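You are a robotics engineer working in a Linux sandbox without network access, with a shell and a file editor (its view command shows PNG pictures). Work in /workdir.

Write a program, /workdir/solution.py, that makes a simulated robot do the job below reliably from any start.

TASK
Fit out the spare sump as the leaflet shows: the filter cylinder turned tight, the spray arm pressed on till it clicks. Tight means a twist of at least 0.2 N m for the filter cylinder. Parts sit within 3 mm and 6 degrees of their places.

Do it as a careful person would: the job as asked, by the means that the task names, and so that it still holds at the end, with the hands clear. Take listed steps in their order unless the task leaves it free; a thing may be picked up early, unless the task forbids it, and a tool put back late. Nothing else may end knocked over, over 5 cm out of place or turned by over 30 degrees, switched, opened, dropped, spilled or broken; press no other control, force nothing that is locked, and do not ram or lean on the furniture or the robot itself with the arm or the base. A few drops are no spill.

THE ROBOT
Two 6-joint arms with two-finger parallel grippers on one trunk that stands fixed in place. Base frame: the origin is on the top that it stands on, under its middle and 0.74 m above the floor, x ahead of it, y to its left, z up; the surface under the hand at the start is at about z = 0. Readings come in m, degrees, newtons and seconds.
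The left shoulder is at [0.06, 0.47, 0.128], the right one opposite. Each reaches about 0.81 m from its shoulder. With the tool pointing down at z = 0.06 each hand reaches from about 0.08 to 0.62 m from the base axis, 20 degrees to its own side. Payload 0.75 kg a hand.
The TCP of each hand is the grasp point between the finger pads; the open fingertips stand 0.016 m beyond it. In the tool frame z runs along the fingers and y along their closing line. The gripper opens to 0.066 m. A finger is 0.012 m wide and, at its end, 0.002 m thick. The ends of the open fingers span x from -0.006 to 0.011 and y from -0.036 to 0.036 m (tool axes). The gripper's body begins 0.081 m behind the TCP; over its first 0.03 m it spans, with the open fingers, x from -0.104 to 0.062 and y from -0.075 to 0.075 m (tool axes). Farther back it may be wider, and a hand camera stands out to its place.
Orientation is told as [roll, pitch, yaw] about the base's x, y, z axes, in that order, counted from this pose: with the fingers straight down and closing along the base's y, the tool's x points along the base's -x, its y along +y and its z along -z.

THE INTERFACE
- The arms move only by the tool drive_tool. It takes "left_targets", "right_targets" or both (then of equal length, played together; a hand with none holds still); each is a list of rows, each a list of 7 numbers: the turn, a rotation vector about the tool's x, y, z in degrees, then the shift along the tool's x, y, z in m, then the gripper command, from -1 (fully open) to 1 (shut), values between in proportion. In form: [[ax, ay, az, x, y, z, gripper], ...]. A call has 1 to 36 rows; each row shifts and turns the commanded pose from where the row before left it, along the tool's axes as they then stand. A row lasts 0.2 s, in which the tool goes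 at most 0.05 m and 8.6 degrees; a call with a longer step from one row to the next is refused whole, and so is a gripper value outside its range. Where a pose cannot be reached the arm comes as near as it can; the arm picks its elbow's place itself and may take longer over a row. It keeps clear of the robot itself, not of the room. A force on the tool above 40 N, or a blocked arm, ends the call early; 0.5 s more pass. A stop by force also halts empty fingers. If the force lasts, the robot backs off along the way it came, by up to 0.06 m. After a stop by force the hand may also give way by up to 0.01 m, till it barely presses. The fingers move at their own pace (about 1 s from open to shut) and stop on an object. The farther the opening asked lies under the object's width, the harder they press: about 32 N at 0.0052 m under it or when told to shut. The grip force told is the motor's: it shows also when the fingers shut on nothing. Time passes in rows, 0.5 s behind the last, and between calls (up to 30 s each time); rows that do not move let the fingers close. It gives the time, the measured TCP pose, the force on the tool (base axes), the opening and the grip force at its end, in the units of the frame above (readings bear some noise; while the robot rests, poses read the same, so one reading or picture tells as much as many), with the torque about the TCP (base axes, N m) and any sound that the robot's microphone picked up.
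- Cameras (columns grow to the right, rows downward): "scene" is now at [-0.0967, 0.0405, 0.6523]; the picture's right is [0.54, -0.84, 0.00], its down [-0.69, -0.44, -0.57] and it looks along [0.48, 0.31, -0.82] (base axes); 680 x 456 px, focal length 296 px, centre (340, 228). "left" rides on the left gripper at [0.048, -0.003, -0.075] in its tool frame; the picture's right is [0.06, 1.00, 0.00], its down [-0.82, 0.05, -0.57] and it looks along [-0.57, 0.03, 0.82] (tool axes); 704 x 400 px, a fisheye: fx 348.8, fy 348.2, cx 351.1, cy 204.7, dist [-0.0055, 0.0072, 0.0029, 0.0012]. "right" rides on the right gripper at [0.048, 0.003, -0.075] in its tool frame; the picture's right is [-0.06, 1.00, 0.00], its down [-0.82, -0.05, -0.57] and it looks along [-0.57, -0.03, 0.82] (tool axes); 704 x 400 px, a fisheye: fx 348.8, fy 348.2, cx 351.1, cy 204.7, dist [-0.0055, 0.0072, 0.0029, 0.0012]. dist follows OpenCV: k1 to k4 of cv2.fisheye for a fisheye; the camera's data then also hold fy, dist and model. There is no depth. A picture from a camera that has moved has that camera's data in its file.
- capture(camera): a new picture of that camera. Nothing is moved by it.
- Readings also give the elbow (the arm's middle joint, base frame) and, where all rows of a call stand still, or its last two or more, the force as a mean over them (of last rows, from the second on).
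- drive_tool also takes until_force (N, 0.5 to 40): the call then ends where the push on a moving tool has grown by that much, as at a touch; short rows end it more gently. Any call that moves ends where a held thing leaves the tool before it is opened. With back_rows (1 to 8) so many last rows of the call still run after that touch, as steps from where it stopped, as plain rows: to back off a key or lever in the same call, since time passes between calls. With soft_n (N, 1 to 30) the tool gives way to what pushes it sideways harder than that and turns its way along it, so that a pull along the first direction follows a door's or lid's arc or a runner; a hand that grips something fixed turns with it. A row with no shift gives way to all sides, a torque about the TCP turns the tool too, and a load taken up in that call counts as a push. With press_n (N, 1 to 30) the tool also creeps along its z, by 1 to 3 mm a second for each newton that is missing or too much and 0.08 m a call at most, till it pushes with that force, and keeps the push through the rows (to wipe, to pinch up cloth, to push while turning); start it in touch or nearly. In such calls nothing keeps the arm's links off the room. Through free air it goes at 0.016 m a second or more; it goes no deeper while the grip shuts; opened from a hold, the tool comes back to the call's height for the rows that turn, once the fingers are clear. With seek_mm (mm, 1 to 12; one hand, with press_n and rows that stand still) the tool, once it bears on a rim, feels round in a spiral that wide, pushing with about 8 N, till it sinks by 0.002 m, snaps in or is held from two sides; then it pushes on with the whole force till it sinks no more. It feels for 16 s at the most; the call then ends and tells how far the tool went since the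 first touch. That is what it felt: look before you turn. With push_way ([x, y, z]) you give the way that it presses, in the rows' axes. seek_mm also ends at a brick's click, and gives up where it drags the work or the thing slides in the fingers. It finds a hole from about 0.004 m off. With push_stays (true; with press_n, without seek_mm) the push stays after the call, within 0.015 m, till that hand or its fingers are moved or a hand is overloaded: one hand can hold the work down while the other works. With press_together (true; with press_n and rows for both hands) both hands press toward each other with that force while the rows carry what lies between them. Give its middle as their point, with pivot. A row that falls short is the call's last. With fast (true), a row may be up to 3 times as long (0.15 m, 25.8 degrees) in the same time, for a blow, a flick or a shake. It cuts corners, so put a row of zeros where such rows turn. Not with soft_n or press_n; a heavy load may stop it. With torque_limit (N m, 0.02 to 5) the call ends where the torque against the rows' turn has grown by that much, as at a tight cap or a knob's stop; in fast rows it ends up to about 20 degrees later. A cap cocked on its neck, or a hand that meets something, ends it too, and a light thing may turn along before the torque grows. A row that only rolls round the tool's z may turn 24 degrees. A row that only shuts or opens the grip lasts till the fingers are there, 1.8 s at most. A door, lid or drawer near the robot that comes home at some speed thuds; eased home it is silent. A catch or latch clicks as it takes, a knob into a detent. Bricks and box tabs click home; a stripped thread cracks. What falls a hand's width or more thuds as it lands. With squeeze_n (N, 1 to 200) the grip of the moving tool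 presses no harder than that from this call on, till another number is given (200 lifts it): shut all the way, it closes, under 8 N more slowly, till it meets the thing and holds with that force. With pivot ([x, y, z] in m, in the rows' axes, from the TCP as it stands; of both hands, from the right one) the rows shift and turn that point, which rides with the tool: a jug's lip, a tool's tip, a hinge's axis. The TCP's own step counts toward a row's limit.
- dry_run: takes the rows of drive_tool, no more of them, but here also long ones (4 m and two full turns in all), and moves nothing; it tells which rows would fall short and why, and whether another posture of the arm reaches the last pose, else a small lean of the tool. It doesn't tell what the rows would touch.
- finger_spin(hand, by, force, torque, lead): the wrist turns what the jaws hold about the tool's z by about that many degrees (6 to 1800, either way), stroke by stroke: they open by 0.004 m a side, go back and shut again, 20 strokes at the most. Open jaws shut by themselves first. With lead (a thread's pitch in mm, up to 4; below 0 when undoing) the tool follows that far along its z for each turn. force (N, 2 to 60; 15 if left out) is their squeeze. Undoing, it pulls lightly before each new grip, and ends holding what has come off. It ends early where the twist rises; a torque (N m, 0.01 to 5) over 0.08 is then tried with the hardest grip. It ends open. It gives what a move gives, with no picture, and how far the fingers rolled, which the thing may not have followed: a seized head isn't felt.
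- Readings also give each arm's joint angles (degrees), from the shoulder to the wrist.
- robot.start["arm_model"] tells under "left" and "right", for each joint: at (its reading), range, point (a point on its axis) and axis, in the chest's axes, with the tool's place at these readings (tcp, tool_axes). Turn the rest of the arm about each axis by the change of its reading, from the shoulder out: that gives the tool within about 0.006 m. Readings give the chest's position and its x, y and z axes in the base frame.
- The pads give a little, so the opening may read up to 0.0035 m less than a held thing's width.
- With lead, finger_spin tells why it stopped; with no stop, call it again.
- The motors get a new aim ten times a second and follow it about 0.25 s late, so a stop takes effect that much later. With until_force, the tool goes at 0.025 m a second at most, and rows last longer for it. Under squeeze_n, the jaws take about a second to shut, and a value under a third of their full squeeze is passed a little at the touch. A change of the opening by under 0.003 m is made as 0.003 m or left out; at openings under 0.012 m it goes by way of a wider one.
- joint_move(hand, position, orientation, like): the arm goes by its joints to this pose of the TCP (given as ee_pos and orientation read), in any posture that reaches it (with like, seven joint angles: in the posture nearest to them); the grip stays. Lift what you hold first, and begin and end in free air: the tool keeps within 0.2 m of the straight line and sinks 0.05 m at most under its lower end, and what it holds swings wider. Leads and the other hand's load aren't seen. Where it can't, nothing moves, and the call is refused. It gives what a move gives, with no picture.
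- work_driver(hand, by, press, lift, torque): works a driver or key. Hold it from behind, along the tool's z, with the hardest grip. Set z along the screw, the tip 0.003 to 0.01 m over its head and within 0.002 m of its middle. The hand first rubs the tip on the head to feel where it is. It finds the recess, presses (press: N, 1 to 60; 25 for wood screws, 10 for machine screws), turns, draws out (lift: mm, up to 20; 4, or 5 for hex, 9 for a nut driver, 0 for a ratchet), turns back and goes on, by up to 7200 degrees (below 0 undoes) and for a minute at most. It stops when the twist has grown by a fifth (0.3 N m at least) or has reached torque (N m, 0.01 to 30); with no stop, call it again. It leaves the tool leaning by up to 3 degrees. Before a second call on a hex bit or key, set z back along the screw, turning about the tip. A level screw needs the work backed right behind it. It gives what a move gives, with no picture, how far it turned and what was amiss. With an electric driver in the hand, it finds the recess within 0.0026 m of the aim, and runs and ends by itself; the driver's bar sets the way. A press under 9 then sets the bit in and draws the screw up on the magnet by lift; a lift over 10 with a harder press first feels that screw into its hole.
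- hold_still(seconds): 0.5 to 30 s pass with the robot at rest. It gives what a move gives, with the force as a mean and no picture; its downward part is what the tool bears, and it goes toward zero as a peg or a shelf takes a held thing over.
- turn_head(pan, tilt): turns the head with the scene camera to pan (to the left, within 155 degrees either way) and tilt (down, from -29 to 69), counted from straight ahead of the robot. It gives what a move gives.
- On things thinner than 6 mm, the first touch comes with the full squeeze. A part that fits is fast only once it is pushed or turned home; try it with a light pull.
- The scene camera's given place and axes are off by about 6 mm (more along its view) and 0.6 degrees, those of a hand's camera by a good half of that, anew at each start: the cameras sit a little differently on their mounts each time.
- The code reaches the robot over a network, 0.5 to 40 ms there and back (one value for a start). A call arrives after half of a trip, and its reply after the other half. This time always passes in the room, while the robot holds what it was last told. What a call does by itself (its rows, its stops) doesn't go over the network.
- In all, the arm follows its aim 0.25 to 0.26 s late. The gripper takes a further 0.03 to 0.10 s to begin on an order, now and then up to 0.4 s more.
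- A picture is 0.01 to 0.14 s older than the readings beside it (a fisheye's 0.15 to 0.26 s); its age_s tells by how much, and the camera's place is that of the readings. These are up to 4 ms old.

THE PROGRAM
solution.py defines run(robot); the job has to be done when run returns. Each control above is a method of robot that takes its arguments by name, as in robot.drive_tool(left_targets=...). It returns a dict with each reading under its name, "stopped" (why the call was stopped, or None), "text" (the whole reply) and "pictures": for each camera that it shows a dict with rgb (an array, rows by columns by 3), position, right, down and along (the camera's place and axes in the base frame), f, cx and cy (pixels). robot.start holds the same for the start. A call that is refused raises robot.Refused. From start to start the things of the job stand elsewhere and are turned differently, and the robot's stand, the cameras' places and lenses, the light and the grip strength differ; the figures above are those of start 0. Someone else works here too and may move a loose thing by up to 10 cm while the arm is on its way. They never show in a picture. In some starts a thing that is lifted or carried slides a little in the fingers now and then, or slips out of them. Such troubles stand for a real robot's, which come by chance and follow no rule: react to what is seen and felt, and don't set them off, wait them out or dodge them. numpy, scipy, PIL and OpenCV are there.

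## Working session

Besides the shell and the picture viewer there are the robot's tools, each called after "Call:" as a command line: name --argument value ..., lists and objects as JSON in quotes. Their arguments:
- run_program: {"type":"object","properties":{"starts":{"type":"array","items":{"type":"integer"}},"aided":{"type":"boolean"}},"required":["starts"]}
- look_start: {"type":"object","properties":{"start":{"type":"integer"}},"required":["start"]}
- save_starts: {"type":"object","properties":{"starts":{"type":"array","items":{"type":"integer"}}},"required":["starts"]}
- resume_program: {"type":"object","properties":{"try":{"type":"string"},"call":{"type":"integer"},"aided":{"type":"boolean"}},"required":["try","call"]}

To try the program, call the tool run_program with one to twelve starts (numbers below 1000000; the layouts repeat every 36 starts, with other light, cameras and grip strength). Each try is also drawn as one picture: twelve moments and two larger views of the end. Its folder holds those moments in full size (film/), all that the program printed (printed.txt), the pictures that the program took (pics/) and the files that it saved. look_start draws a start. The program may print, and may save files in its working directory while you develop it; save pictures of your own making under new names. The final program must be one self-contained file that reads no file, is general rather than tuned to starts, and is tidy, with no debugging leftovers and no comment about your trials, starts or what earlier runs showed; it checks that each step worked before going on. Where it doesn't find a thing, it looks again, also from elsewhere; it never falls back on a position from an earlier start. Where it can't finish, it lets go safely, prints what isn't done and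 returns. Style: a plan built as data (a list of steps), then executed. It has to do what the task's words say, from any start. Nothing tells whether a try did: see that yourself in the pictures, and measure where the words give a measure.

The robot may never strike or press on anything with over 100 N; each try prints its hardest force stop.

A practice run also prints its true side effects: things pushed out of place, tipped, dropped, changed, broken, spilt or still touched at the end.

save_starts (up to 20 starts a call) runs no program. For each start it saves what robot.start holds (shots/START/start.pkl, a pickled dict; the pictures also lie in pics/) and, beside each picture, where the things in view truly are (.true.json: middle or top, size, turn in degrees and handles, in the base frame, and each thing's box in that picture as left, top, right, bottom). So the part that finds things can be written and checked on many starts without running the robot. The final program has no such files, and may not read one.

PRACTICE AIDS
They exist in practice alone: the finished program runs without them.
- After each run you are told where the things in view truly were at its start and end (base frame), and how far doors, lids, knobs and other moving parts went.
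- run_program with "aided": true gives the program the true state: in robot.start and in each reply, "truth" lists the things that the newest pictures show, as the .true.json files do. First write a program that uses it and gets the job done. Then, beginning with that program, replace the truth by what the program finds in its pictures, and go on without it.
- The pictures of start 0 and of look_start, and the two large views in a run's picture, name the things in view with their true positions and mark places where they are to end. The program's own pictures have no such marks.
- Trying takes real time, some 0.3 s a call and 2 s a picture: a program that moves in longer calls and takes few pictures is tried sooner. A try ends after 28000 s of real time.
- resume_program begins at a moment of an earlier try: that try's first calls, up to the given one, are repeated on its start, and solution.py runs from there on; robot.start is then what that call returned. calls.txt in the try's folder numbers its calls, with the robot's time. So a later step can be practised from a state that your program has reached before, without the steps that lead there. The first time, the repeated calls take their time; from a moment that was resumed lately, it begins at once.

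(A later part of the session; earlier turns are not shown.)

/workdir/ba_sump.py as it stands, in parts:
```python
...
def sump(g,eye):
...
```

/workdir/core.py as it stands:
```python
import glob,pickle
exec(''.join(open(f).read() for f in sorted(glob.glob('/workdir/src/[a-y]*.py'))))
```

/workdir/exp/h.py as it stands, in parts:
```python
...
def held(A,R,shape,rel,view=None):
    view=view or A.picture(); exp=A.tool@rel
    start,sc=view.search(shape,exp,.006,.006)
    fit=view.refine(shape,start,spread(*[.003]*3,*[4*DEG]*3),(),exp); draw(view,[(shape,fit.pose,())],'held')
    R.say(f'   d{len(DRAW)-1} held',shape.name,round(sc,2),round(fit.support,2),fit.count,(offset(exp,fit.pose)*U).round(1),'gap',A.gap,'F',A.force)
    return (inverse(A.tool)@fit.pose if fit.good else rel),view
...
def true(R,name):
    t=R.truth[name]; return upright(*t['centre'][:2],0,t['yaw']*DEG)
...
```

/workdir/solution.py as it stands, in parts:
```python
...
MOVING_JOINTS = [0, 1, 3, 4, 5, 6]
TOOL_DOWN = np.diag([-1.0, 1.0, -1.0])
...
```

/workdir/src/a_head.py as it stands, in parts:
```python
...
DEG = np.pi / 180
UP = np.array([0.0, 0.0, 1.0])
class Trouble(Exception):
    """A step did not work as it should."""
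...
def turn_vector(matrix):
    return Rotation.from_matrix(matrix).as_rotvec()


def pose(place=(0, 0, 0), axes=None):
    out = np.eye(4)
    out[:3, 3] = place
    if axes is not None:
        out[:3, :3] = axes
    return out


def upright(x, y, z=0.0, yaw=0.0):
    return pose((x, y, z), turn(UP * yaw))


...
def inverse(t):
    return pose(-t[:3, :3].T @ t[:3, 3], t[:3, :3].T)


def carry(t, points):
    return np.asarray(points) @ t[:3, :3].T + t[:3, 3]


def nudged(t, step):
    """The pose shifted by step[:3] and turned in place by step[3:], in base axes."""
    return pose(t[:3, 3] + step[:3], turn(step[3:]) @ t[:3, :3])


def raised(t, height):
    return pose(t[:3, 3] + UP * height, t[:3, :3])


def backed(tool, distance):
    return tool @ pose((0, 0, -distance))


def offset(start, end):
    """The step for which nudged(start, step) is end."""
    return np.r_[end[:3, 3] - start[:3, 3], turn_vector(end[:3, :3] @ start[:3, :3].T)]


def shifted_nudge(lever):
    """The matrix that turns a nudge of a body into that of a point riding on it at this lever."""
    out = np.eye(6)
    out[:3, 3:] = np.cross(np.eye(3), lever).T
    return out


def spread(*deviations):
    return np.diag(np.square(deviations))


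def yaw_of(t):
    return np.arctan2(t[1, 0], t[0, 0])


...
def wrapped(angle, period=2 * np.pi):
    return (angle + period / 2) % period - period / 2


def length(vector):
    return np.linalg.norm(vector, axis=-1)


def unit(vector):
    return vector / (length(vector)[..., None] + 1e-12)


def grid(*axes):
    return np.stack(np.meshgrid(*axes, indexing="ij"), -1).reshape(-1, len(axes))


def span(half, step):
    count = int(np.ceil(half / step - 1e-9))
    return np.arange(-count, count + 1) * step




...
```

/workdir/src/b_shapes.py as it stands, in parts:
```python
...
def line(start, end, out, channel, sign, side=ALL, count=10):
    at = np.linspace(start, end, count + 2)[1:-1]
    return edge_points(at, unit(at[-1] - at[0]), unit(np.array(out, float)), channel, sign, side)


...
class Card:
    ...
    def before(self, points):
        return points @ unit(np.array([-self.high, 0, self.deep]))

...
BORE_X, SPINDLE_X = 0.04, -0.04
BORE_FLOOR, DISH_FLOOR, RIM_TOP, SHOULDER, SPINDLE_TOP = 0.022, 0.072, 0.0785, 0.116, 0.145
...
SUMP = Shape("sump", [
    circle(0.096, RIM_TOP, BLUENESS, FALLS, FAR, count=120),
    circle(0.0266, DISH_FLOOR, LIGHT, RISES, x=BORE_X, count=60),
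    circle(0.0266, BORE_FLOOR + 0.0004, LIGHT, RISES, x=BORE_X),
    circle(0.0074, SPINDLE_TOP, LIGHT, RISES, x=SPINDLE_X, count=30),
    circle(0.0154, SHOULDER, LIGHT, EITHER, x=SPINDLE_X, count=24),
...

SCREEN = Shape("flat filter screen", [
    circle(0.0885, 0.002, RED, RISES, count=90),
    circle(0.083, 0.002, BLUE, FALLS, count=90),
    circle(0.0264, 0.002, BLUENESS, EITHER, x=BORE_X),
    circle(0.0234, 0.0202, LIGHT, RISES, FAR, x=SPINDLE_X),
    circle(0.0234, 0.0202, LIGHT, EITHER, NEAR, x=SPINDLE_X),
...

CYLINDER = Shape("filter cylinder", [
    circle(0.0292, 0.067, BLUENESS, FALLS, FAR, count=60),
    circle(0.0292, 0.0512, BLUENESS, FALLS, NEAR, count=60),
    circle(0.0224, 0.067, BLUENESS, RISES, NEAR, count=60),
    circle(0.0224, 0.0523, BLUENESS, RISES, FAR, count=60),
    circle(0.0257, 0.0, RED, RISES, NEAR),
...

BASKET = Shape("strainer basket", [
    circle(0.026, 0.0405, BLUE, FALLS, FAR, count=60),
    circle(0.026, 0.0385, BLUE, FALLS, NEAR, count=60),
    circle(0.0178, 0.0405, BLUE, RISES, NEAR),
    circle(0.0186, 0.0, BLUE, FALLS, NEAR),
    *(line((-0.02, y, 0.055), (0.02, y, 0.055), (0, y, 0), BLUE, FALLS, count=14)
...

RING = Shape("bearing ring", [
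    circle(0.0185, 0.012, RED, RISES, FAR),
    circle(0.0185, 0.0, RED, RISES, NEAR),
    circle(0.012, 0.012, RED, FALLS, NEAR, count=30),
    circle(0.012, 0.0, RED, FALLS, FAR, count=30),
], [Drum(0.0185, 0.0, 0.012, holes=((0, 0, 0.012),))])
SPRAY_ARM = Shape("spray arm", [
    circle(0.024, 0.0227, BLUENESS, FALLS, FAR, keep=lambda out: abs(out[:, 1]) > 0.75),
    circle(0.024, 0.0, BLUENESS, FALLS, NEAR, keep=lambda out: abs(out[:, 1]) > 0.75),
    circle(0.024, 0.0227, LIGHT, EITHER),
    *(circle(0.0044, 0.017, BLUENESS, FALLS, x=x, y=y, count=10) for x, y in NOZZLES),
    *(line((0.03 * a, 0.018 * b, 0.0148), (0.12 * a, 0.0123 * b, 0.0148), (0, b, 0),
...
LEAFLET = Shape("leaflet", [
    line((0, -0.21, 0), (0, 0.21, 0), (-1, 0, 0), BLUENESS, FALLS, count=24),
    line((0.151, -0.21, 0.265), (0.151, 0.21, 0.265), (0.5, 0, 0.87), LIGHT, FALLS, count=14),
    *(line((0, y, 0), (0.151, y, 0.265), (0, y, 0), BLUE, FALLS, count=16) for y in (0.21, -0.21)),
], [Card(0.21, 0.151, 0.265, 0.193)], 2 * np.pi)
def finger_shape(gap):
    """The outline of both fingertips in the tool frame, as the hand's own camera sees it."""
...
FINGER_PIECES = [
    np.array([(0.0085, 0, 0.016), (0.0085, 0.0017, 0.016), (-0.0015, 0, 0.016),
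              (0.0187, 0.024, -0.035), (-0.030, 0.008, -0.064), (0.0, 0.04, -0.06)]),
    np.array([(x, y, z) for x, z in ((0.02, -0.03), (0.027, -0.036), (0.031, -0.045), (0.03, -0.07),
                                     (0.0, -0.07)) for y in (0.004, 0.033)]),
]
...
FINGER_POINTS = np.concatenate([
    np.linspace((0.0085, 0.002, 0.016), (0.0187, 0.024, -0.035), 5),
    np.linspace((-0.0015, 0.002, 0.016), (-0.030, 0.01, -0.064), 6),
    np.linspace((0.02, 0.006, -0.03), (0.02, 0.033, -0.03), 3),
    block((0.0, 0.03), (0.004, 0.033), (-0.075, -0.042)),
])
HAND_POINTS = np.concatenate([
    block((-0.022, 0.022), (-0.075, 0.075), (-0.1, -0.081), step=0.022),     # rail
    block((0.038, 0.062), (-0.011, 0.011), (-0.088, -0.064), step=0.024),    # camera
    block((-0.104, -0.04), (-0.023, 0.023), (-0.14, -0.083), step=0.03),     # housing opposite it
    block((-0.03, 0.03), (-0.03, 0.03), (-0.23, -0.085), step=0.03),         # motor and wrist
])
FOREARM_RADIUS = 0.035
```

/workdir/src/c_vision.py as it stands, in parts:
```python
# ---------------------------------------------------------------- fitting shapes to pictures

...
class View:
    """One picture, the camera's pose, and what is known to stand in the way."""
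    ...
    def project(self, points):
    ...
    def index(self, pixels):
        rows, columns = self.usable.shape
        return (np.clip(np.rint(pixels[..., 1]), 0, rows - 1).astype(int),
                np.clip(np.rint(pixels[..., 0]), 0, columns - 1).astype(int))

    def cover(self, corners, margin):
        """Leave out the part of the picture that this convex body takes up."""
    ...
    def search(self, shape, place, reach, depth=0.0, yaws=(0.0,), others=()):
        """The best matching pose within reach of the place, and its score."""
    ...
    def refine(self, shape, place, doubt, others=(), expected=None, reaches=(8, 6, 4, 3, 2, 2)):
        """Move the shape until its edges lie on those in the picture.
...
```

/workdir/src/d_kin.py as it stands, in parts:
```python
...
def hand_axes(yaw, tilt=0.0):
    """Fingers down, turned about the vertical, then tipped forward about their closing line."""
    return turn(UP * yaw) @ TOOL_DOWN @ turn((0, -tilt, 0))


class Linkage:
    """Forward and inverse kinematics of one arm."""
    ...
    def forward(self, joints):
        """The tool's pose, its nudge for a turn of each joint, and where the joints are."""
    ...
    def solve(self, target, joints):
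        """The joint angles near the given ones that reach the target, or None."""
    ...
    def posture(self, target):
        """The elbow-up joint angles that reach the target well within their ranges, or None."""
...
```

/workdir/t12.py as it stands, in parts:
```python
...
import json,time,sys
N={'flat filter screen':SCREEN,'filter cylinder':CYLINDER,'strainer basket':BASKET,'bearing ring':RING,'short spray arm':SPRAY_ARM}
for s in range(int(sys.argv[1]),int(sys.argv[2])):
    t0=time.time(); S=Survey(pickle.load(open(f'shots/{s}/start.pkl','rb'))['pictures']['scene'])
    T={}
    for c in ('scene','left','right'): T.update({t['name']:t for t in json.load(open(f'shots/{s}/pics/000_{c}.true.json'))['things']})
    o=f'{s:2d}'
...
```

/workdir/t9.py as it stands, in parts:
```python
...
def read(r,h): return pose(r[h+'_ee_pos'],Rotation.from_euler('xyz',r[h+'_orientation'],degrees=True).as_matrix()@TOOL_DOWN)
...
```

View /workdir/v/a.png

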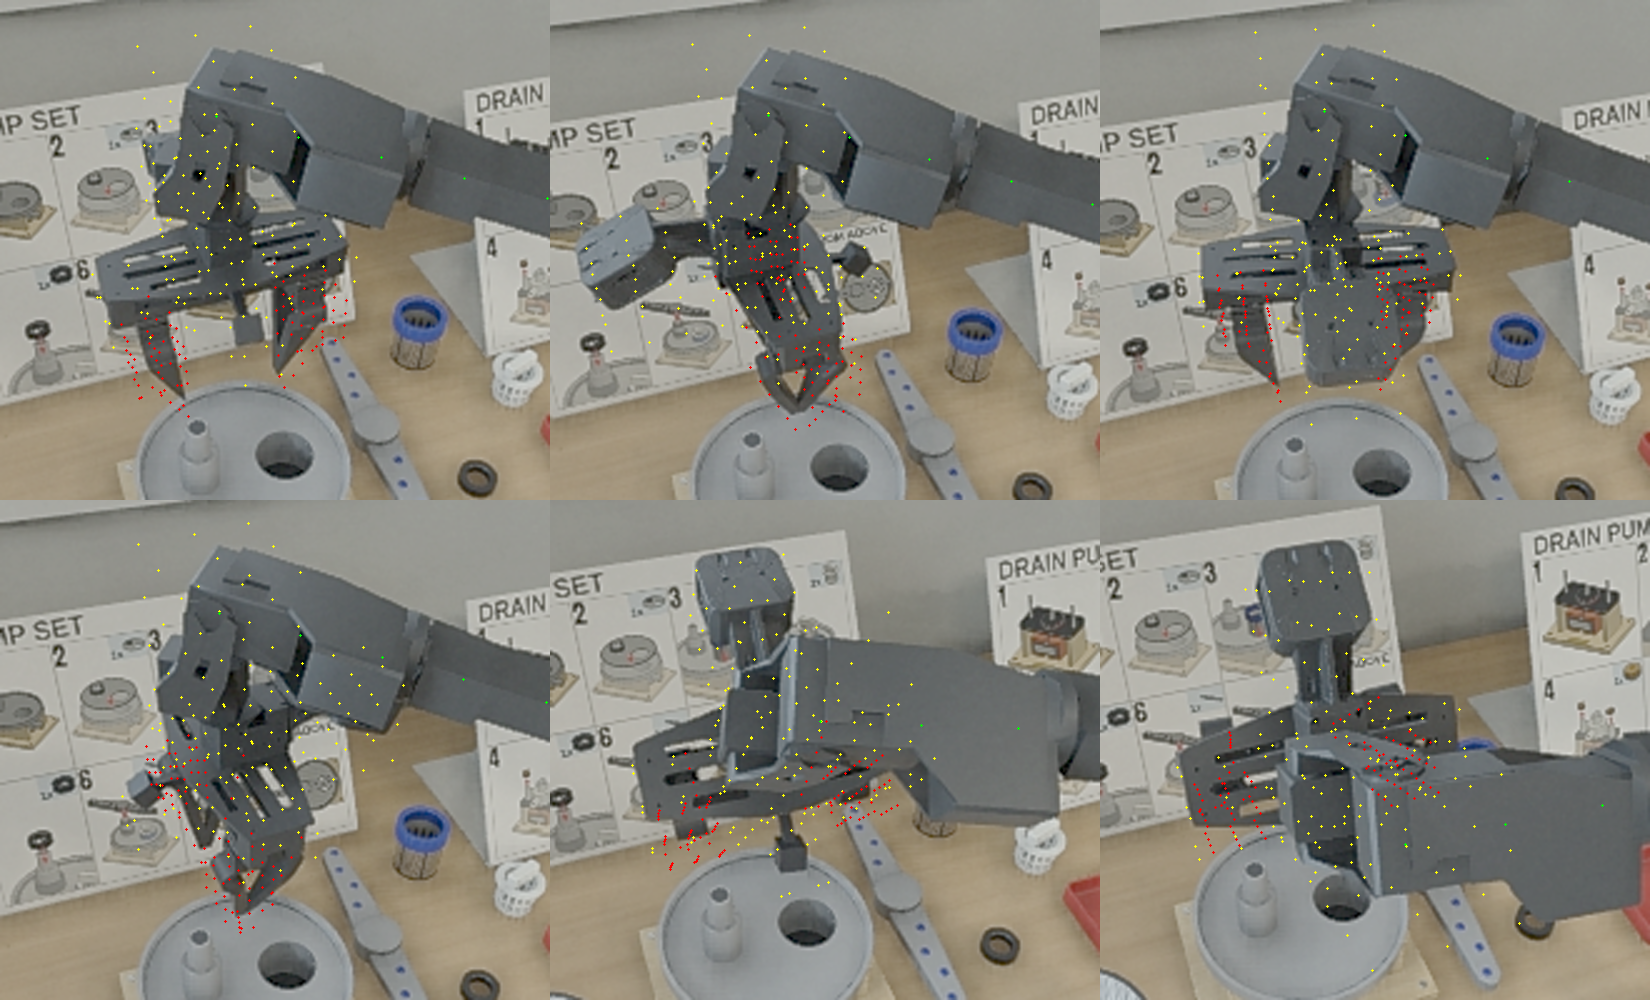

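```bash
cd /workdir && sed -i 's/block((-0.104, -0.04), (-0.023, 0.023), (-0.14, -0.083), step=0.03),     # housing/block((-0.106, -0.04), (-0.023, 0.023), (-0.15, -0.09), step=0.03),      # housing/; s/(-0.23, -0.085), step=0.03), /(-0.22, -0.085), step=0.03), /' src/b_shapes.py
cat > src/e_arm.py <<'E'
# ---------------------------------------------------------------- moving an arm

WIDEST = 0.066
SHUT = 0.0
JITTER = np.array([0.05, 0.05, 0.08, 0.1, 0.1, 0.2]) * DEG
SLACK_DOUBT = np.array([1.2, 1.2, 1.2, 2.5, 2.0, 2.0]) * DEG
MODEL_DOUBT = spread(*[0.0013] * 3, *[0.4 * DEG] * 3)
ON_TABLE = np.eye(6)[:, [0, 1, 5]]
TOUCH = 5.0    # newtons beyond the joints' friction


@dataclass
class Load:
    """What the fingers hold."""
    shape: Shape
    place: np.ndarray    # in the tool frame
    width: float


class Arm:
    """One arm with its gripper and camera. Poses are true ones, as well as they are known.

    The joints stand off their readings by a slack. It is estimated, together with the sump's
    place as this arm sees it, by a Kalman filter that every fitted picture feeds.
    """

    def __init__(self, robot, side):
        self.robot, self.side = robot, side
        self.linkage = Linkage(robot.start, side)
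        self.slack = np.zeros(6)
        self.sump = None
        self.doubt = spread(*SLACK_DOUBT, 0.015, 0.015, 5 * DEG)
        self.heading = np.zeros(6)
        self.opening = WIDEST
        self.load = None
        self.mounts = []
        self.take_reading(robot.start)

    def take_reading(self, reply):
        told = {key[len(self.side) + 1:]: value for key, value in reply.items()
                if key.startswith(self.side)}
        axes = Rotation.from_euler("xyz", told["orientation"], degrees=True).as_matrix()
        self.told_tool = pose(told["ee_pos"], axes @ TOOL_DOWN)
        joints = np.radians(told["joint angles"])[MOVING_JOINTS]
        finer = self.linkage.solve(self.told_tool, joints)
        self.told_joints = joints if finer is None else finer
        self.gap = told["finger_gap"]
        self.force, self.torque = np.array(told["ft_force"]), np.array(told["torque"])
        self.reply = reply

    @property
    def joints(self):
        return self.told_joints + self.slack

    @property
    def tool(self):
        return self.linkage.forward(self.joints)[0]

    def drive(self, steps, **options):
        """Play these steps, each a pose relative to the one before."""
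        grip = float(np.clip(1 - 2 * self.opening / WIDEST, -1, 1))
        rows = [[*np.degrees(turn_vector(step[:3, :3])).tolist(), *step[:3, 3].tolist(), grip]
                for step in steps]
        for first in range(0, len(rows), 36):
            targets = {self.side + "_targets": rows[first:first + 36]}
            self.take_reading(self.robot.drive_tool(**targets, **options))
            if self.reply["stopped"]:
                self.heading = np.zeros(6)
                self.check_load()
                if not options:
                    raise Trouble(f"the {self.side} arm was stopped: {self.reply['stopped']}")
                return
        self.check_load()

    def check_load(self):
        if self.load is not None and self.gap < self.load.width - 0.005:
            name, self.load = self.load.shape.name, None
            raise Trouble(f"the {name} slipped out of the fingers")

    def follow(self, path):
        """Go through these close-set postures, each joint's aim leading it by its stiction."""
        joints = self.joints
        reach = length(self.tool[:2, 3] - self.linkage.shoulder[:2])
        stiction = np.array([0.26, 0.04 + 1.2 * reach, 0.28, 0.08, 0.12, 0.24]) * DEG
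        aims = [self.linkage.forward(joints + self.heading * stiction)[0]]
        for ahead in path:
            self.heading = np.where(abs(ahead - joints) > JITTER, np.sign(ahead - joints), self.heading)
            joints = ahead
            aims.append(self.linkage.forward(joints + self.heading * stiction)[0])
        self.drive([inverse(before) @ after for before, after in zip(aims, aims[1:])])

    def move(self, target, stride=0.02):
        """Take the tool to the target along a straight line."""
        start, path = self.tool, [self.joints]
        way = offset(start, target)
        count = max(length(way[:3]) / stride, length(way[3:]) / min(6 * DEG, 5 * stride))
        for share in np.linspace(0, 1, int(count) + 2)[1:]:
            path.append(self.linkage.solve(nudged(start, share * way), path[-1]))
            if path[-1] is None:
                raise Trouble(f"the {self.side} arm can't reach that far")
        self.follow(path[1:])

    def sweep(self, postures):
        """Close-set postures along straight lines in joint space, from the present one on."""
        path = [self.joints]
        for goal in postures:
            slope = self.linkage.forward((path[-1] + goal) / 2)[1] * (goal - path[-1])
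            count = max(length(slope[:3].sum(1)) / 0.025, length(slope[3:].sum(1)) / (5.5 * DEG),
                        abs(goal - path[-1]).max() / (5.5 * DEG))
            path.extend(np.linspace(path[-1], goal, int(count) + 2)[1:])
        return path[1:]

    def settle(self, target, within=0.0007):
        """Correct the hand's pose until the readings say that it has arrived."""
        for _ in range(8):
            miss = offset(self.tool, target)
            if max(length(miss[:2]), abs(miss[2]) / 2, length(miss[3:]) / 15) < within:
                break
            self.move(target, 0.01)

    def lower(self, depth, line=None, step=0.004):
        """Go straight down by this much at most; True if the hand came to bear on something.

        line: a pose on whose vertical to stay. Without it the hand leaves itself to be guided.
        """
        floor, pushes = self.tool[2, 3] - depth, [max(self.force[2], 0.0) + 1.5]
        while self.tool[2, 3] > floor + 0.001:
            target = (self.tool if line is None else line).copy()
            target[2, 3] = max(self.tool[2, 3] - step, floor - 0.001)
            self.move(target, 0.002)
            if self.force[2] > np.median(pushes) + TOUCH:
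                return True
            pushes.append(self.force[2])
        return False

    def set_opening(self, opening):
        self.opening = opening
        self.drive([np.eye(4)] * 3)

    def release(self):
        """Open the fingers just clear of what they hold; gives the pose at which it is left."""
        load, self.load = self.load, None
        place = self.tool @ load.place
        self.set_opening(min(WIDEST, load.width + 0.012))
        return place

    def room_taken(self, joints, gap, load):
        """Points on the hand, its load and the forearm at this posture, with their radii."""
        tool, _, axles = self.linkage.forward(joints)
        finger = FINGER_POINTS + (0, gap / 2, 0)
        points = [HAND_POINTS, finger, finger * (1, -1, 1)]
        if load is not None:
            points.append(carry(load.place, load.shape.corners))
        points = carry(tool, np.concatenate(points))
        forearm = np.linspace(axles[ELBOW], axles[4], 12)[4:]
        return np.r_[points, forearm], np.r_[np.zeros(len(points)), [FOREARM_RADIUS] * len(forearm)]

    def picture(self):
        """A view from the hand's camera, taken at rest."""
        self.take_reading(self.robot.hold_still(seconds=0.5))
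        self.check_load()
        view = View(self.robot.capture(camera=self.side)["pictures"][self.side])
        if self.load is None and len(self.mounts) < 4:
            self.find_mount(view)
        view.camera = self.tool @ self.mount
        for piece in FINGER_PIECES:
            for way in (1, -1):
                view.cover(carry(self.tool, (piece + (0, self.gap / 2, 0)) * (1, way, 1)), 4)
        return view

    def find_mount(self, view):
        """Note where the camera truly sits on the hand, from how it sees the open fingers."""
        fingers = finger_shape(self.gap)
        place, _ = view.search(fingers, self.told_tool, 0.012, 0.018)
        fit = view.refine(fingers, place, spread(*[0.005] * 3, *[0.35 * DEG] * 3),
                          expected=self.told_tool)
        if fit.good:
            self.mounts.append(inverse(fit.pose) @ view.camera)
        elif not self.mounts:
            raise Trouble(f"the {self.side} camera doesn't show the fingers")

    @property
    def mount(self):
        first = self.mounts[0]
        return nudged(first, np.median([offset(first, mount) for mount in self.mounts], 0))

    def sighting(self, place, fixed):
        """How the seen pose of a thing depends on the filter's state, and its covariance."""
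        tool, slope, _ = self.linkage.forward(self.joints)
        lever = shifted_nudge(place[:3, 3] - tool[:3, 3])
        link = np.c_[-lever @ slope, ON_TABLE * fixed]
        doubt = link @ self.doubt @ link.T + lever @ MODEL_DOUBT @ lever.T
        if not fixed:
            doubt += ON_TABLE @ spread(0.02, 0.02, 0.3) @ ON_TABLE.T
        return link, doubt

    def learn(self, view, fit, expected, fixed):
        """Feed a fit to the filter; gives the fitted pose as the corrected arm sees it."""
        link, doubt = self.sighting(expected, fixed)
        gain = self.doubt @ link.T @ np.linalg.inv(doubt)
        left_over = np.linalg.inv(fit.information + np.linalg.inv(doubt))
        change = gain @ offset(expected, fit.pose)
        self.doubt = self.doubt - gain @ (doubt - left_over) @ gain.T
        self.slack = self.slack + change[:6]
        if self.sump is not None:
            self.sump = nudged(self.sump, ON_TABLE @ change[6:])
        seen = inverse(view.camera) @ fit.pose
        view.camera = self.tool @ self.mount
        return view.camera @ seen

    def locate(self, view, shape, guess, reach, others, turns=(0.0,)):
        """The pose of the sump or of a thing that stands on the table near the guess, or None."""
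        fixed = shape is SUMP
        blur = np.sqrt(self.sighting(guess, fixed)[1][2, 2])
        start, _ = view.search(shape, guess, reach, 2 * blur if blur > 0.003 else 0.0, turns, others)
        expected = guess if fixed else upright(*start[:2, 3], 0, yaw_of(start))
        fit = view.refine(shape, start, self.sighting(expected, fixed)[1], others, expected)
        return self.learn(view, fit, expected, fixed) if fit.good else None
E
cat > src/f_survey.py <<'E'
# ---------------------------------------------------------------- the bench

CELL, TILE = 0.004, 0.08
MAP_X, MAP_Y = np.arange(-0.1, 0.85, CELL), np.arange(-0.9, 0.9, CELL)
TILES = grid(np.arange(0.06, 0.72, TILE), span(0.72, TILE), [0.0])


def best_apart(found, apart):
    """Of these (pose, score) pairs the best at each place, the very best first."""
    kept = []
    for place, score in sorted(found, key=lambda item: -item[1]):
        if all(length(place[:2, 3] - other[:2, 3]) > apart for other, _ in kept):
            kept.append((place, score))
    return kept


def comb(view, shape, tiles, others, yaws=(0.0,)):
    """The poses on these tiles of the table at which the shape's edges match, with scores."""
    rough = [view.search(shape, pose(tile), TILE / 2, yaws=yaws) for tile in tiles]
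    turns = np.arange(0, np.pi, 10 * DEG) if shape is BASKET else [0.0]
    return best_apart([view.search(shape, place, 0.006, yaws=turns, others=others)
                       for place, _ in best_apart(rough, 0.01)[:16]], max(0.02, shape.radius))


class Survey:
    """One picture from the head: where the table is bare and where things may be."""

    def __init__(self, picture):
        self.view = View(picture)
        red, green, blue = np.moveaxis(np.log(cv2.GaussianBlur(self.view.rgb, (0, 0), 0.8) + 4), 2, 0)
        tints = np.dstack([red - blue, red - 2 * green + blue, green])
        middle = grid(np.arange(0.05, 0.5, 0.01), span(0.35, 0.01), [0])
        wood = np.median(tints[self.view.index(self.view.project(middle))], 0)
        warmth, redness, light = np.moveaxis(tints - wood, 2, 0)
        self.bare = (warmth > -0.17) & (warmth < 0.5) & (abs(redness) < 0.2) & (light > -1.1)

    def sample(self, mask, points):
        return (mask & self.view.usable)[self.view.index(self.view.project(points))]

    def find(self, shape, others):
        """The shape's likely poses on the table with their scores, the best first."""
        if shape in (SUMP, SCREEN, SPRAY_ARM):
            turns = span(4 * DEG, DEG) if shape is SPRAY_ARM else np.arange(0, 2 * np.pi, 8 * DEG)
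            return best_apart([self.view.search(shape, place, 0.012, yaws=turns, others=others)
                               for place in self.blobs(shape)], 0.03)
        patch = grid(span(TILE, CELL), span(TILE, CELL), [0.0])
        tiles = [tile for tile in TILES if 0.05 < self.sample(self.bare, tile + patch).mean() < 0.999]
        return comb(self.view, shape, tiles, others, span(2 * DEG * (shape is LEAFLET), 2 * DEG))

    def blobs(self, shape):
        """The poses at which a large shape's outline best fits something that isn't table."""
        height = {SUMP: DISH_FLOOR, SCREEN: 0.001, SPRAY_ARM: 0.012}[shape]
        taken = self.sample(~self.bare, grid(MAP_X, MAP_Y, [height])).reshape(len(MAP_X), -1)
        steps = span(shape.radius + 0.02, CELL)
        yaws = np.arange(0, np.pi, 5 * DEG) if shape is SPRAY_ARM else [0.0]
        scores = []
        for yaw in yaws:
            distance = shape.distance(upright(0, 0, 0, yaw), grid(steps, steps, [height]))
            inside, beside = distance <= 0, abs(distance - 0.009) < 0.006
            outline = (inside / inside.sum() - beside / beside.sum()).reshape(len(steps), -1)
            scores.append(cv2.filter2D(taken.astype(np.float32), -1, outline))
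        best = np.max(scores, 0)
        peaks = np.argwhere(best == maximum_filter(best, 9))
        return [upright(MAP_X[i], MAP_Y[j], 0, yaws[np.argmax([score[i, j] for score in scores])])
                for i, j in peaks[np.argsort(-best[tuple(peaks.T)])[:10]]]

    def clutter(self, things):
        """Points that whatever is neither table nor one of these things might take up."""
        known = np.zeros(self.bare.shape, np.uint8)
        for shape, place in things:
            pixels = self.view.project(carry(place, shape.corners)).round().astype(np.int32)
            cv2.fillConvexPoly(known, cv2.convexHull(pixels), 1)
        unknown = ~self.bare & (cv2.dilate(known, np.ones((9, 9), np.uint8)) == 0)
        unknown = cv2.morphologyEx(unknown.astype(np.uint8), cv2.MORPH_OPEN, np.ones((3, 3))) > 0
        columns = grid(MAP_X[::2], MAP_Y[::2], np.arange(0.0, 0.2, 0.01)).reshape(-1, 20, 3)
        return columns[np.cumprod(self.sample(unknown, columns), 1) > 0]


class Bench:
    """What is known to stand where."""

    def __init__(self, survey):
        self.survey = survey
        self.leaflets = [place for place, score in survey.find(LEAFLET, []) if score > 0.5]
        self.places = {}
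        self.clutter = None

    def things(self, without=None):
        return ([(LEAFLET, place) for place in self.leaflets]
                + [(shape, place) for shape, place in self.places.items() if shape is not without])

    def note_clutter(self):
        self.clutter = cKDTree(self.survey.clutter(self.things()))

    def shift_to(self, sump):
        """Bring everything into line with where the hand's camera has found the sump."""
        step = np.r_[sump[:2, 3] - self.places[SUMP][:2, 3], 0, 0, 0, 0]
        self.survey.view.camera = nudged(self.survey.view.camera, step)
        self.leaflets = [nudged(place, step) for place in self.leaflets]
        self.places = {shape: nudged(place, step) for shape, place in self.places.items()}
        self.places[SUMP] = sump
        self.note_clutter()

    def distances(self, points, without=None):
        """How far each point is from the nearest thing, up to 0.1 m."""
        nearest = np.minimum(self.clutter.query(points, distance_upper_bound=0.1)[0], 0.1)
        for shape, place in self.things(without):
            close = length(points[:, :2] - place[:2, 3]) < shape.radius + 0.1
            if close.any():
                nearest[close] = np.minimum(nearest[close], shape.distance(place, points[close]))
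        return nearest

    def crowding(self, arm, joints, gap, without=None, load=None):
        """A cost that grows steeply as the arm at this posture comes near anything."""
        points, radii = arm.room_taken(joints, gap, load)
        clear = self.distances(points, without) - radii
        clear[:len(HAND_POINTS)] = np.minimum(clear, points[:, 2])[:len(HAND_POINTS)]
        return 4 * np.exp(-np.sort(clear)[:8] / 0.006).mean()
E
cat > src/g_plan.py <<'E'
# ---------------------------------------------------------------- choosing grasps and ways

ALL_ROUND = np.arange(-180, 180, 15) * DEG
TILTS = np.array([0, 10, -10, 20, -20, 30, 38]) * DEG
STAND_OFFS = (0.10, 0.05, 0.025)    # from how far a part is looked at before it is taken
PAD_MIDDLE = (0.003, 0, 0.008)
SHIFT_COST = 2.5                    # for putting a part down elsewhere and taking it anew
HOPELESS = 60.0


@dataclass
class Grip:
    """A pair of faces by which a part can be held."""
    middle: tuple
    width: float
    opening: float
    yaws: np.ndarray = None    # of the hand, in the part's frame; any if None
    cost: float = 0.0


@dataclass
class Part:
    shape: Shape
    seat: np.ndarray    # where it belongs, in the sump's frame
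    clear: float        # the height of its foot at which it passes over its guide
    mouth: float        # the height of its foot at the last edge that it can catch on
    grips: list
    play: float = 0.002    # how far above its seat it may come to rest when it is set in


@dataclass
class Hold:
    """One way of taking a part."""
    arm: Arm
    grip: Grip
    tool: np.ndarray    # in the part's frame
    cost: float

    def load(self, shape):
        return Load(shape, inverse(self.tool), self.grip.width)


def either_way(*degrees):
    return np.radians([yaw + half for yaw in degrees for half in (0, 180)])


PARTS = {part.shape: part for part in (
    Part(SCREEN, upright(0, 0, DISH_FLOOR), SPINDLE_TOP, RIM_TOP,
         [Grip((SPINDLE_X, 0, 0.013), 0.0456, 0.064)]),
    Part(CYLINDER, upright(BORE_X, 0, 0.024), RIM_TOP, DISH_FLOOR + 0.002,
         [Grip((0, 0, 0.059), 0.056, WIDEST)], play=0.008),
    Part(BASKET, upright(BORE_X, 0, 0.0535), 0.092, 0.092,
         [Grip((0, 0, 0.051), 0.0106, 0.03, either_way(0)),
          Grip((0, 0, 0.051), 0.039, 0.056, either_way(90), cost=1.0)]),
    Part(RING, upright(SPINDLE_X, 0, SHOULDER), SPINDLE_TOP, SPINDLE_TOP,
         [Grip((0, 0, 0.010), 0.0365, 0.054)]),
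    Part(SPRAY_ARM, upright(SPINDLE_X, 0, 0.128), SPINDLE_TOP, SPINDLE_TOP,
         [Grip((0, 0, 0.012), 0.0483, 0.062, either_way(-20, -10, 0, 10, 20)),
          Grip((0, 0, 0.0245), 0.0483, 0.062, either_way(45, 60, 75, 90, 105, 120, 135), cost=1.0)],
         play=0.008),
)}


class Planner:
    """Weighs poses by how far the arm must stretch and how near it comes to things."""

    def __init__(self, bench):
        self.bench = bench

    def cost(self, arm, tools, gap, without):
        worst = 0.0
        for tool in tools:
            joints = arm.linkage.posture(tool)
            if joints is None:
                return np.inf
            stretch = (max(0.0, 55 * DEG - joints[ELBOW]) / (15 * DEG)) ** 2
            worst = max(worst, stretch + self.bench.crowding(arm, joints, gap, without))
        return worst

    def holds(self, arm, shape, place, tilts):
        """The ways in which this arm can take the part, the easiest first."""
        holds = []
        for grip in PARTS[shape].grips:
            yaws = ALL_ROUND if grip.yaws is None else grip.yaws
            for yaw, tilt in grid(yaws, tilts):
                tool = pose(grip.middle, hand_axes(yaw, tilt)) @ inverse(pose(PAD_MIDDLE))
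                approach = [backed(place @ tool, distance) for distance in (0, *STAND_OFFS[:2])]
                cost = grip.cost + (tilt / (20 * DEG)) ** 2
                cost += self.cost(arm, approach, grip.opening, shape)
                if cost < HOPELESS:
                    holds.append(Hold(arm, grip, tool, cost))
        return sorted(holds, key=lambda hold: hold.cost)

    def seating(self, arm, load):
        """The turn about the vertical with which the held part is best set in, and its cost."""
        part = PARTS[load.shape]
        yaws = np.arange(0, 2 * np.pi, load.shape.period or 15 * DEG)
        costs = []
        for yaw in yaws:
            tool = self.bench.places[SUMP] @ part.seat @ upright(0, 0, 0, yaw) @ inverse(load.place)
            above = raised(tool, part.clear + 0.025 - part.seat[2, 3])
            costs.append(self.cost(arm, [above, raised(tool, 0.012), backed(tool, 0.06)],
                                   min(WIDEST, load.width + 0.012), load.shape))
        return yaws[np.argmin(costs)], min(costs)

    def direct_hold(self, arm, shape, place):
        """The best hold with which the arm can both take the part and set it in, or None."""
        best = None
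        for hold in self.holds(arm, shape, place, TILTS[:5]):
            if best is not None and hold.cost >= best.cost:
                break
            hold.cost += self.seating(arm, hold.load(shape))[1] / 2
            if hold.cost < (HOPELESS if best is None else best.cost):
                best = hold
        return best

    def free_spot(self, arm, load, fitter):
        """A pose on bare table where the arm can put its load and the fitter can take it."""
        shape, now = load.shape, self.bench.places[load.shape]
        foot = shape.corners * (1, 1, 0)
        foot = np.concatenate([foot + 0.015 * unit(foot), foot / 2])
        spots = []
        for x, y, yaw in grid(np.arange(0.12, 0.5, 0.03), span(0.48, 0.03), ALL_ROUND[::2]):
            place = upright(x, y, 0, yaw)
            tool = place @ inverse(load.place)
            far = [length(point[:2, 3] - hand.linkage.shoulder[:2])
                   for point, hand in ((backed(tool, WRIST_BEHIND), arm), (tool, fitter))]
            if 0.2 < min(far) and max(far) < 0.57:
                spots.append((place, max(0.45, *far) * 10 + length(offset(now, place)[:3]) * 2
                              + abs(offset(now, place)[5]) * 0.2))
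        best, best_cost = None, HOPELESS
        for place, cost in sorted(spots, key=lambda spot: spot[1]):
            if cost >= best_cost:
                break
            points = carry(place, foot)
            if not self.bench.survey.sample(self.bench.survey.bare, points).all():
                continue
            room = self.bench.distances(points + UP * 0.01, shape).min()
            cost += 30 * max(0.0, 0.04 - room) + HOPELESS * (room < 0.005)
            if cost < best_cost:
                tool = place @ inverse(load.place)
                cost += self.cost(arm, [tool, backed(tool, 0.06)], WIDEST, shape)
            if cost < best_cost:
                best, best_cost = place, cost
        if best is None:
            raise Trouble(f"there is no free spot for the {shape.name}")
        return best

    def route(self, arm, goal):
        """Close-set postures that lead the hand and its load to the goal, clear of things."""
        end = arm.linkage.posture(goal)
        if end is None:
            raise Trouble(f"the {arm.side} arm can't reach that far")
        without = arm.load and arm.load.shape
        gap = max(arm.gap, arm.opening)

        def crowding(path):
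            return max(self.bench.crowding(arm, joints, gap, without, arm.load) for joints in path)

        def via(tool, height, inward):
            step = unit((arm.linkage.shoulder - tool[:3, 3]) * (1, 1, 0)) * inward
            return arm.linkage.posture(nudged(tool, np.r_[step[:2], max(0, height - tool[2, 3]), 0, 0, 0]))

        enough = 1.2 * crowding([arm.joints, end]) + 0.1
        top = max(arm.tool[2, 3], goal[2, 3])
        detours = [(top + lift, *inward) for lift in (0.0, 0.04, 0.08, 0.13, 0.19)
                   for inward in ((0, 0), (0.1, 0), (0, 0.1), (0.1, 0.1), (0.2, 0.2))]
        best = arm.sweep([end])
        least = crowding(best)
        for height, first, second in sorted(detours, key=lambda way: 2 * way[0] + way[1] + way[2]):
            if least < enough:
                break
            postures = [via(arm.tool, height, first), via(goal, height, second), end]
            if all(joints is not None for joints in postures):
                path = arm.sweep(postures)
                if (cost := crowding(path)) < least:
                    best, least = path, cost
        return best

    def stroke(self, arm, axis):
        """The hand's yaws, in the order of a clockwise turn, for the longest free stroke."""
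        costs = np.array([self.cost(arm, [axis @ pose(axes=hand_axes(yaw))], WIDEST, CYLINDER)
                          for yaw in ALL_ROUND])
        runs = [(np.arange(0, -count, -1) + first) % len(costs)
                for first in range(len(costs)) for count in (4, 6, 8)]
        wrists = [[arm.linkage.posture(axis @ pose(axes=hand_axes(ALL_ROUND[i])))[5] for i in run]
                  if np.isfinite(costs[run]).all() else [0, np.pi] for run in runs]
        worth = [costs[run].max() - 0.2 * len(run) if abs(np.diff(wrist)).max() < 1 else np.inf
                 for run, wrist in zip(runs, wrists)]
        if min(worth) > HOPELESS:
            raise Trouble("there is no room to turn the filter cylinder")
        return ALL_ROUND[runs[np.argmin(worth)]]
E
cat > t16.py <<'E'
exec(open('core.py').read())
import json,time,sys
N={'flat filter screen':SCREEN,'filter cylinder':CYLINDER,'strainer basket':BASKET,'bearing ring':RING,'short spray arm':SPRAY_ARM}
class Rb: pass
def d(a): return f'{np.degrees(a):.0f}'
def desc(h,pl):
    T=pl@h.tool; y=np.arctan2(T[1,1],T[0,1])-np.pi/2; tilt=np.arcsin(T[2,0])
    return f"{h.arm.side[0]}{PARTS[sh].grips.index(h.grip) if len(PARTS[sh].grips)>1 and h.grip is PARTS[sh].grips[0] else ''} y{d(wrapped(y))} t{d(-tilt)} c{h.cost:.1f}"
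for s in eval(sys.argv[1]):
    t0=time.time(); r=Rb(); r.start=pickle.load(open(f'shots/{s}/start.pkl','rb')); S=Survey(r.start['pictures']['scene'])
    T={}
    for c in ('scene','left','right'): T.update({t['name']:t for t in json.load(open(f'shots/{s}/pics/000_{c}.true.json'))['things']})
    B=Bench(S); o=f'{s:2d} L{len(B.leaflets)}'
    for sh in (SUMP,SCREEN,SPRAY_ARM,CYLINDER,BASKET,RING):
        f=S.find(sh,B.things())
        if sh is not SUMP: f=sorted(f,key=lambda i:.25*length(i[0][:2,3]-B.places[SUMP][:2,3])-i[1])
        B.places[sh]=f[0][0]
    for n,sh in N.items():
        if length(B.places[sh][:2,3]-T[n]['centre'][:2])>.03: o+=' WRONG '+n
    B.note_clutter(); P=Planner(B); t1=time.time()
    arms=[Arm(r,'left'),Arm(r,'right')]; F=min(arms,key=lambda a:length(a.linkage.shoulder[:2]-B.places[SUMP][:2,3]))
    o+=f' {F.side[0]} {d(yaw_of(B.places[SUMP]))}'
    for sh in PARTS:
        pl=B.places[sh]; h=P.direct_hold(F,sh,pl)
        o+=f' |{sh.name.split()[-1][:3]} '+(desc(h,pl) if h else '-')
        if h is None or h.cost>SHIFT_COST:
            hs=sorted([x for a in arms for x in P.holds(a,sh,pl,TILTS)[:1]],key=lambda h:h.cost)
            if not hs: o+=' NONE'
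            elif h is None or hs[0].cost+SHIFT_COST<h.cost:
                o+=' >'+desc(hs[0],pl)
                try: sp=P.free_spot(hs[0].arm,hs[0].load(sh),F); B.places[sh]=sp; h=P.direct_hold(F,sh,sp); o+=f' @{sp[0,3]:.2f},{sp[1,3]:.2f} '+(desc(h,sp) if h else 'BAD')
                except Trouble as e: o+=' NOSPOT'
        B.places[sh]=B.places[SUMP]@PARTS[sh].seat
        if sh is CYLINDER: y=P.stroke(F,B.places[SUMP]@upright(.04,0,.027+.067,np.pi/2)); o+=f' S{d(y[0])}..{d(y[-1])}'
    print(o.replace('0.','.'),f'{t1-t0:.0f}+{time.time()-t1:.0f}s',flush=True)
E
export OMP_NUM_THREADS=1 OPENBLAS_NUM_THREADS=1; timeout 250 python3 t16.py "range(0,5)" > v/o1.txt 2>&1 & timeout 250 python3 t16.py "[8,12,14,30,35]" > v/o2.txt 2>&1; wait; cat v/o1.txt v/o2.txt
```

```text
 0 L2 l -88 |scr l y28 t-0 c.2 |cyl - >r y0 t20 c1.6 @.15,.03 l y30 t-0 c.3 S105..30 |bas l0 y-50 t20 c1.1 |rin l y-165 t-0 c.2 |arm l0 y161 t-0 c.2 7+14s
 1 L3 r -88 |scr - >l y63 t-0 c.0 NOSPOT |cyl r y-30 t-0 c.3 S135..30 |bas r0 y20 t-10 c.4 |rin r y-90 t-0 c.1 |arm r0 y18 t-0 c.2 7+9s
 2 L3 r -88 |scr r y-132 t-10 c.9 |cyl r y90 t-0 c.3 S135..30 |bas r0 y100 t-0 c.1 |rin r y90 t-0 c.1 |arm r0 y159 t-0 c.3 7+8s
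 3 L2 l -88 |scr l y-65 t-0 c.2 |cyl l y150 t-20 c1.3 S105..30 |bas l0 y150 t-10 c.3 |rin - >r y-15 t-0 c.1 @.15,.00 l y30 t-0 c.1 |arm l0 y24 t10 c.5 7+7s
 4 L3 r -88 |scr r y-124 t-20 c1.3 |cyl r y120 t-0 c.4 S15..45 |bas r0 y-100 t-0 c.1 |rin r y-180 t-0 c.1 |arm r0 y-6 t-0 c.1 8+6s
 8 L3 l -88 |scr l y-95 t-0 c.2 |cyl - >r y-120 t-0 c.0 @.12,.03 l y30 t-0 c.3 S-6..-135 |bas - >r0 y130 t-0 c.0 @.12,.03 l0 y-60 t-0 c.2 |rin - >r y75 t-10 c.4 @.12,.03 l y-30 t-0 c.1 |arm l0 y-13 t10 c.3 7+14s
12 L2 l -88 |scr l y5 t-0 c.2 |cyl - >l y-45 t38 c3.9 @.15,.15 l y0 t-0 c.3 S105..30 |bas l0 y100 t-20 c1.1 |rin l y75 t-0 c.1 |arm l0 y161 t-0 c.4 7+16s
14 L3 r -88 |scr - >l y156 t-0 c.0 NOSPOT |cyl r y120 t-0 c.3 S135..30 |bas r0 y-50 t-0 c.1 |rin r y30 t10 c6.6 |arm r0 y-18 t-0 c.3 7+9s
30 L3 r -88 |scr - >l y-88 t-0 c.0 @.15,.12 r y-75 t-10 c.5 |cyl r y105 t-0 c.3 S135..30 |bas r0 y150 t-0 c31.8 >r0 y-30 t38 c27.2 @.42,-.27 r0 y150 t-0 c.1 |rin r y-180 t-0 c.1 |arm r0 y133 t-0 c.2 8+10s
35 L3 r -88 |scr - >l y96 t-0 c.0 NOSPOT |cyl r y45 t-0 c.3 S135..30 |bas r0 y160 t-0 c.1 |rin r y75 t10 c.4 |arm r y-88 t-10 c1.4 7+12s
```

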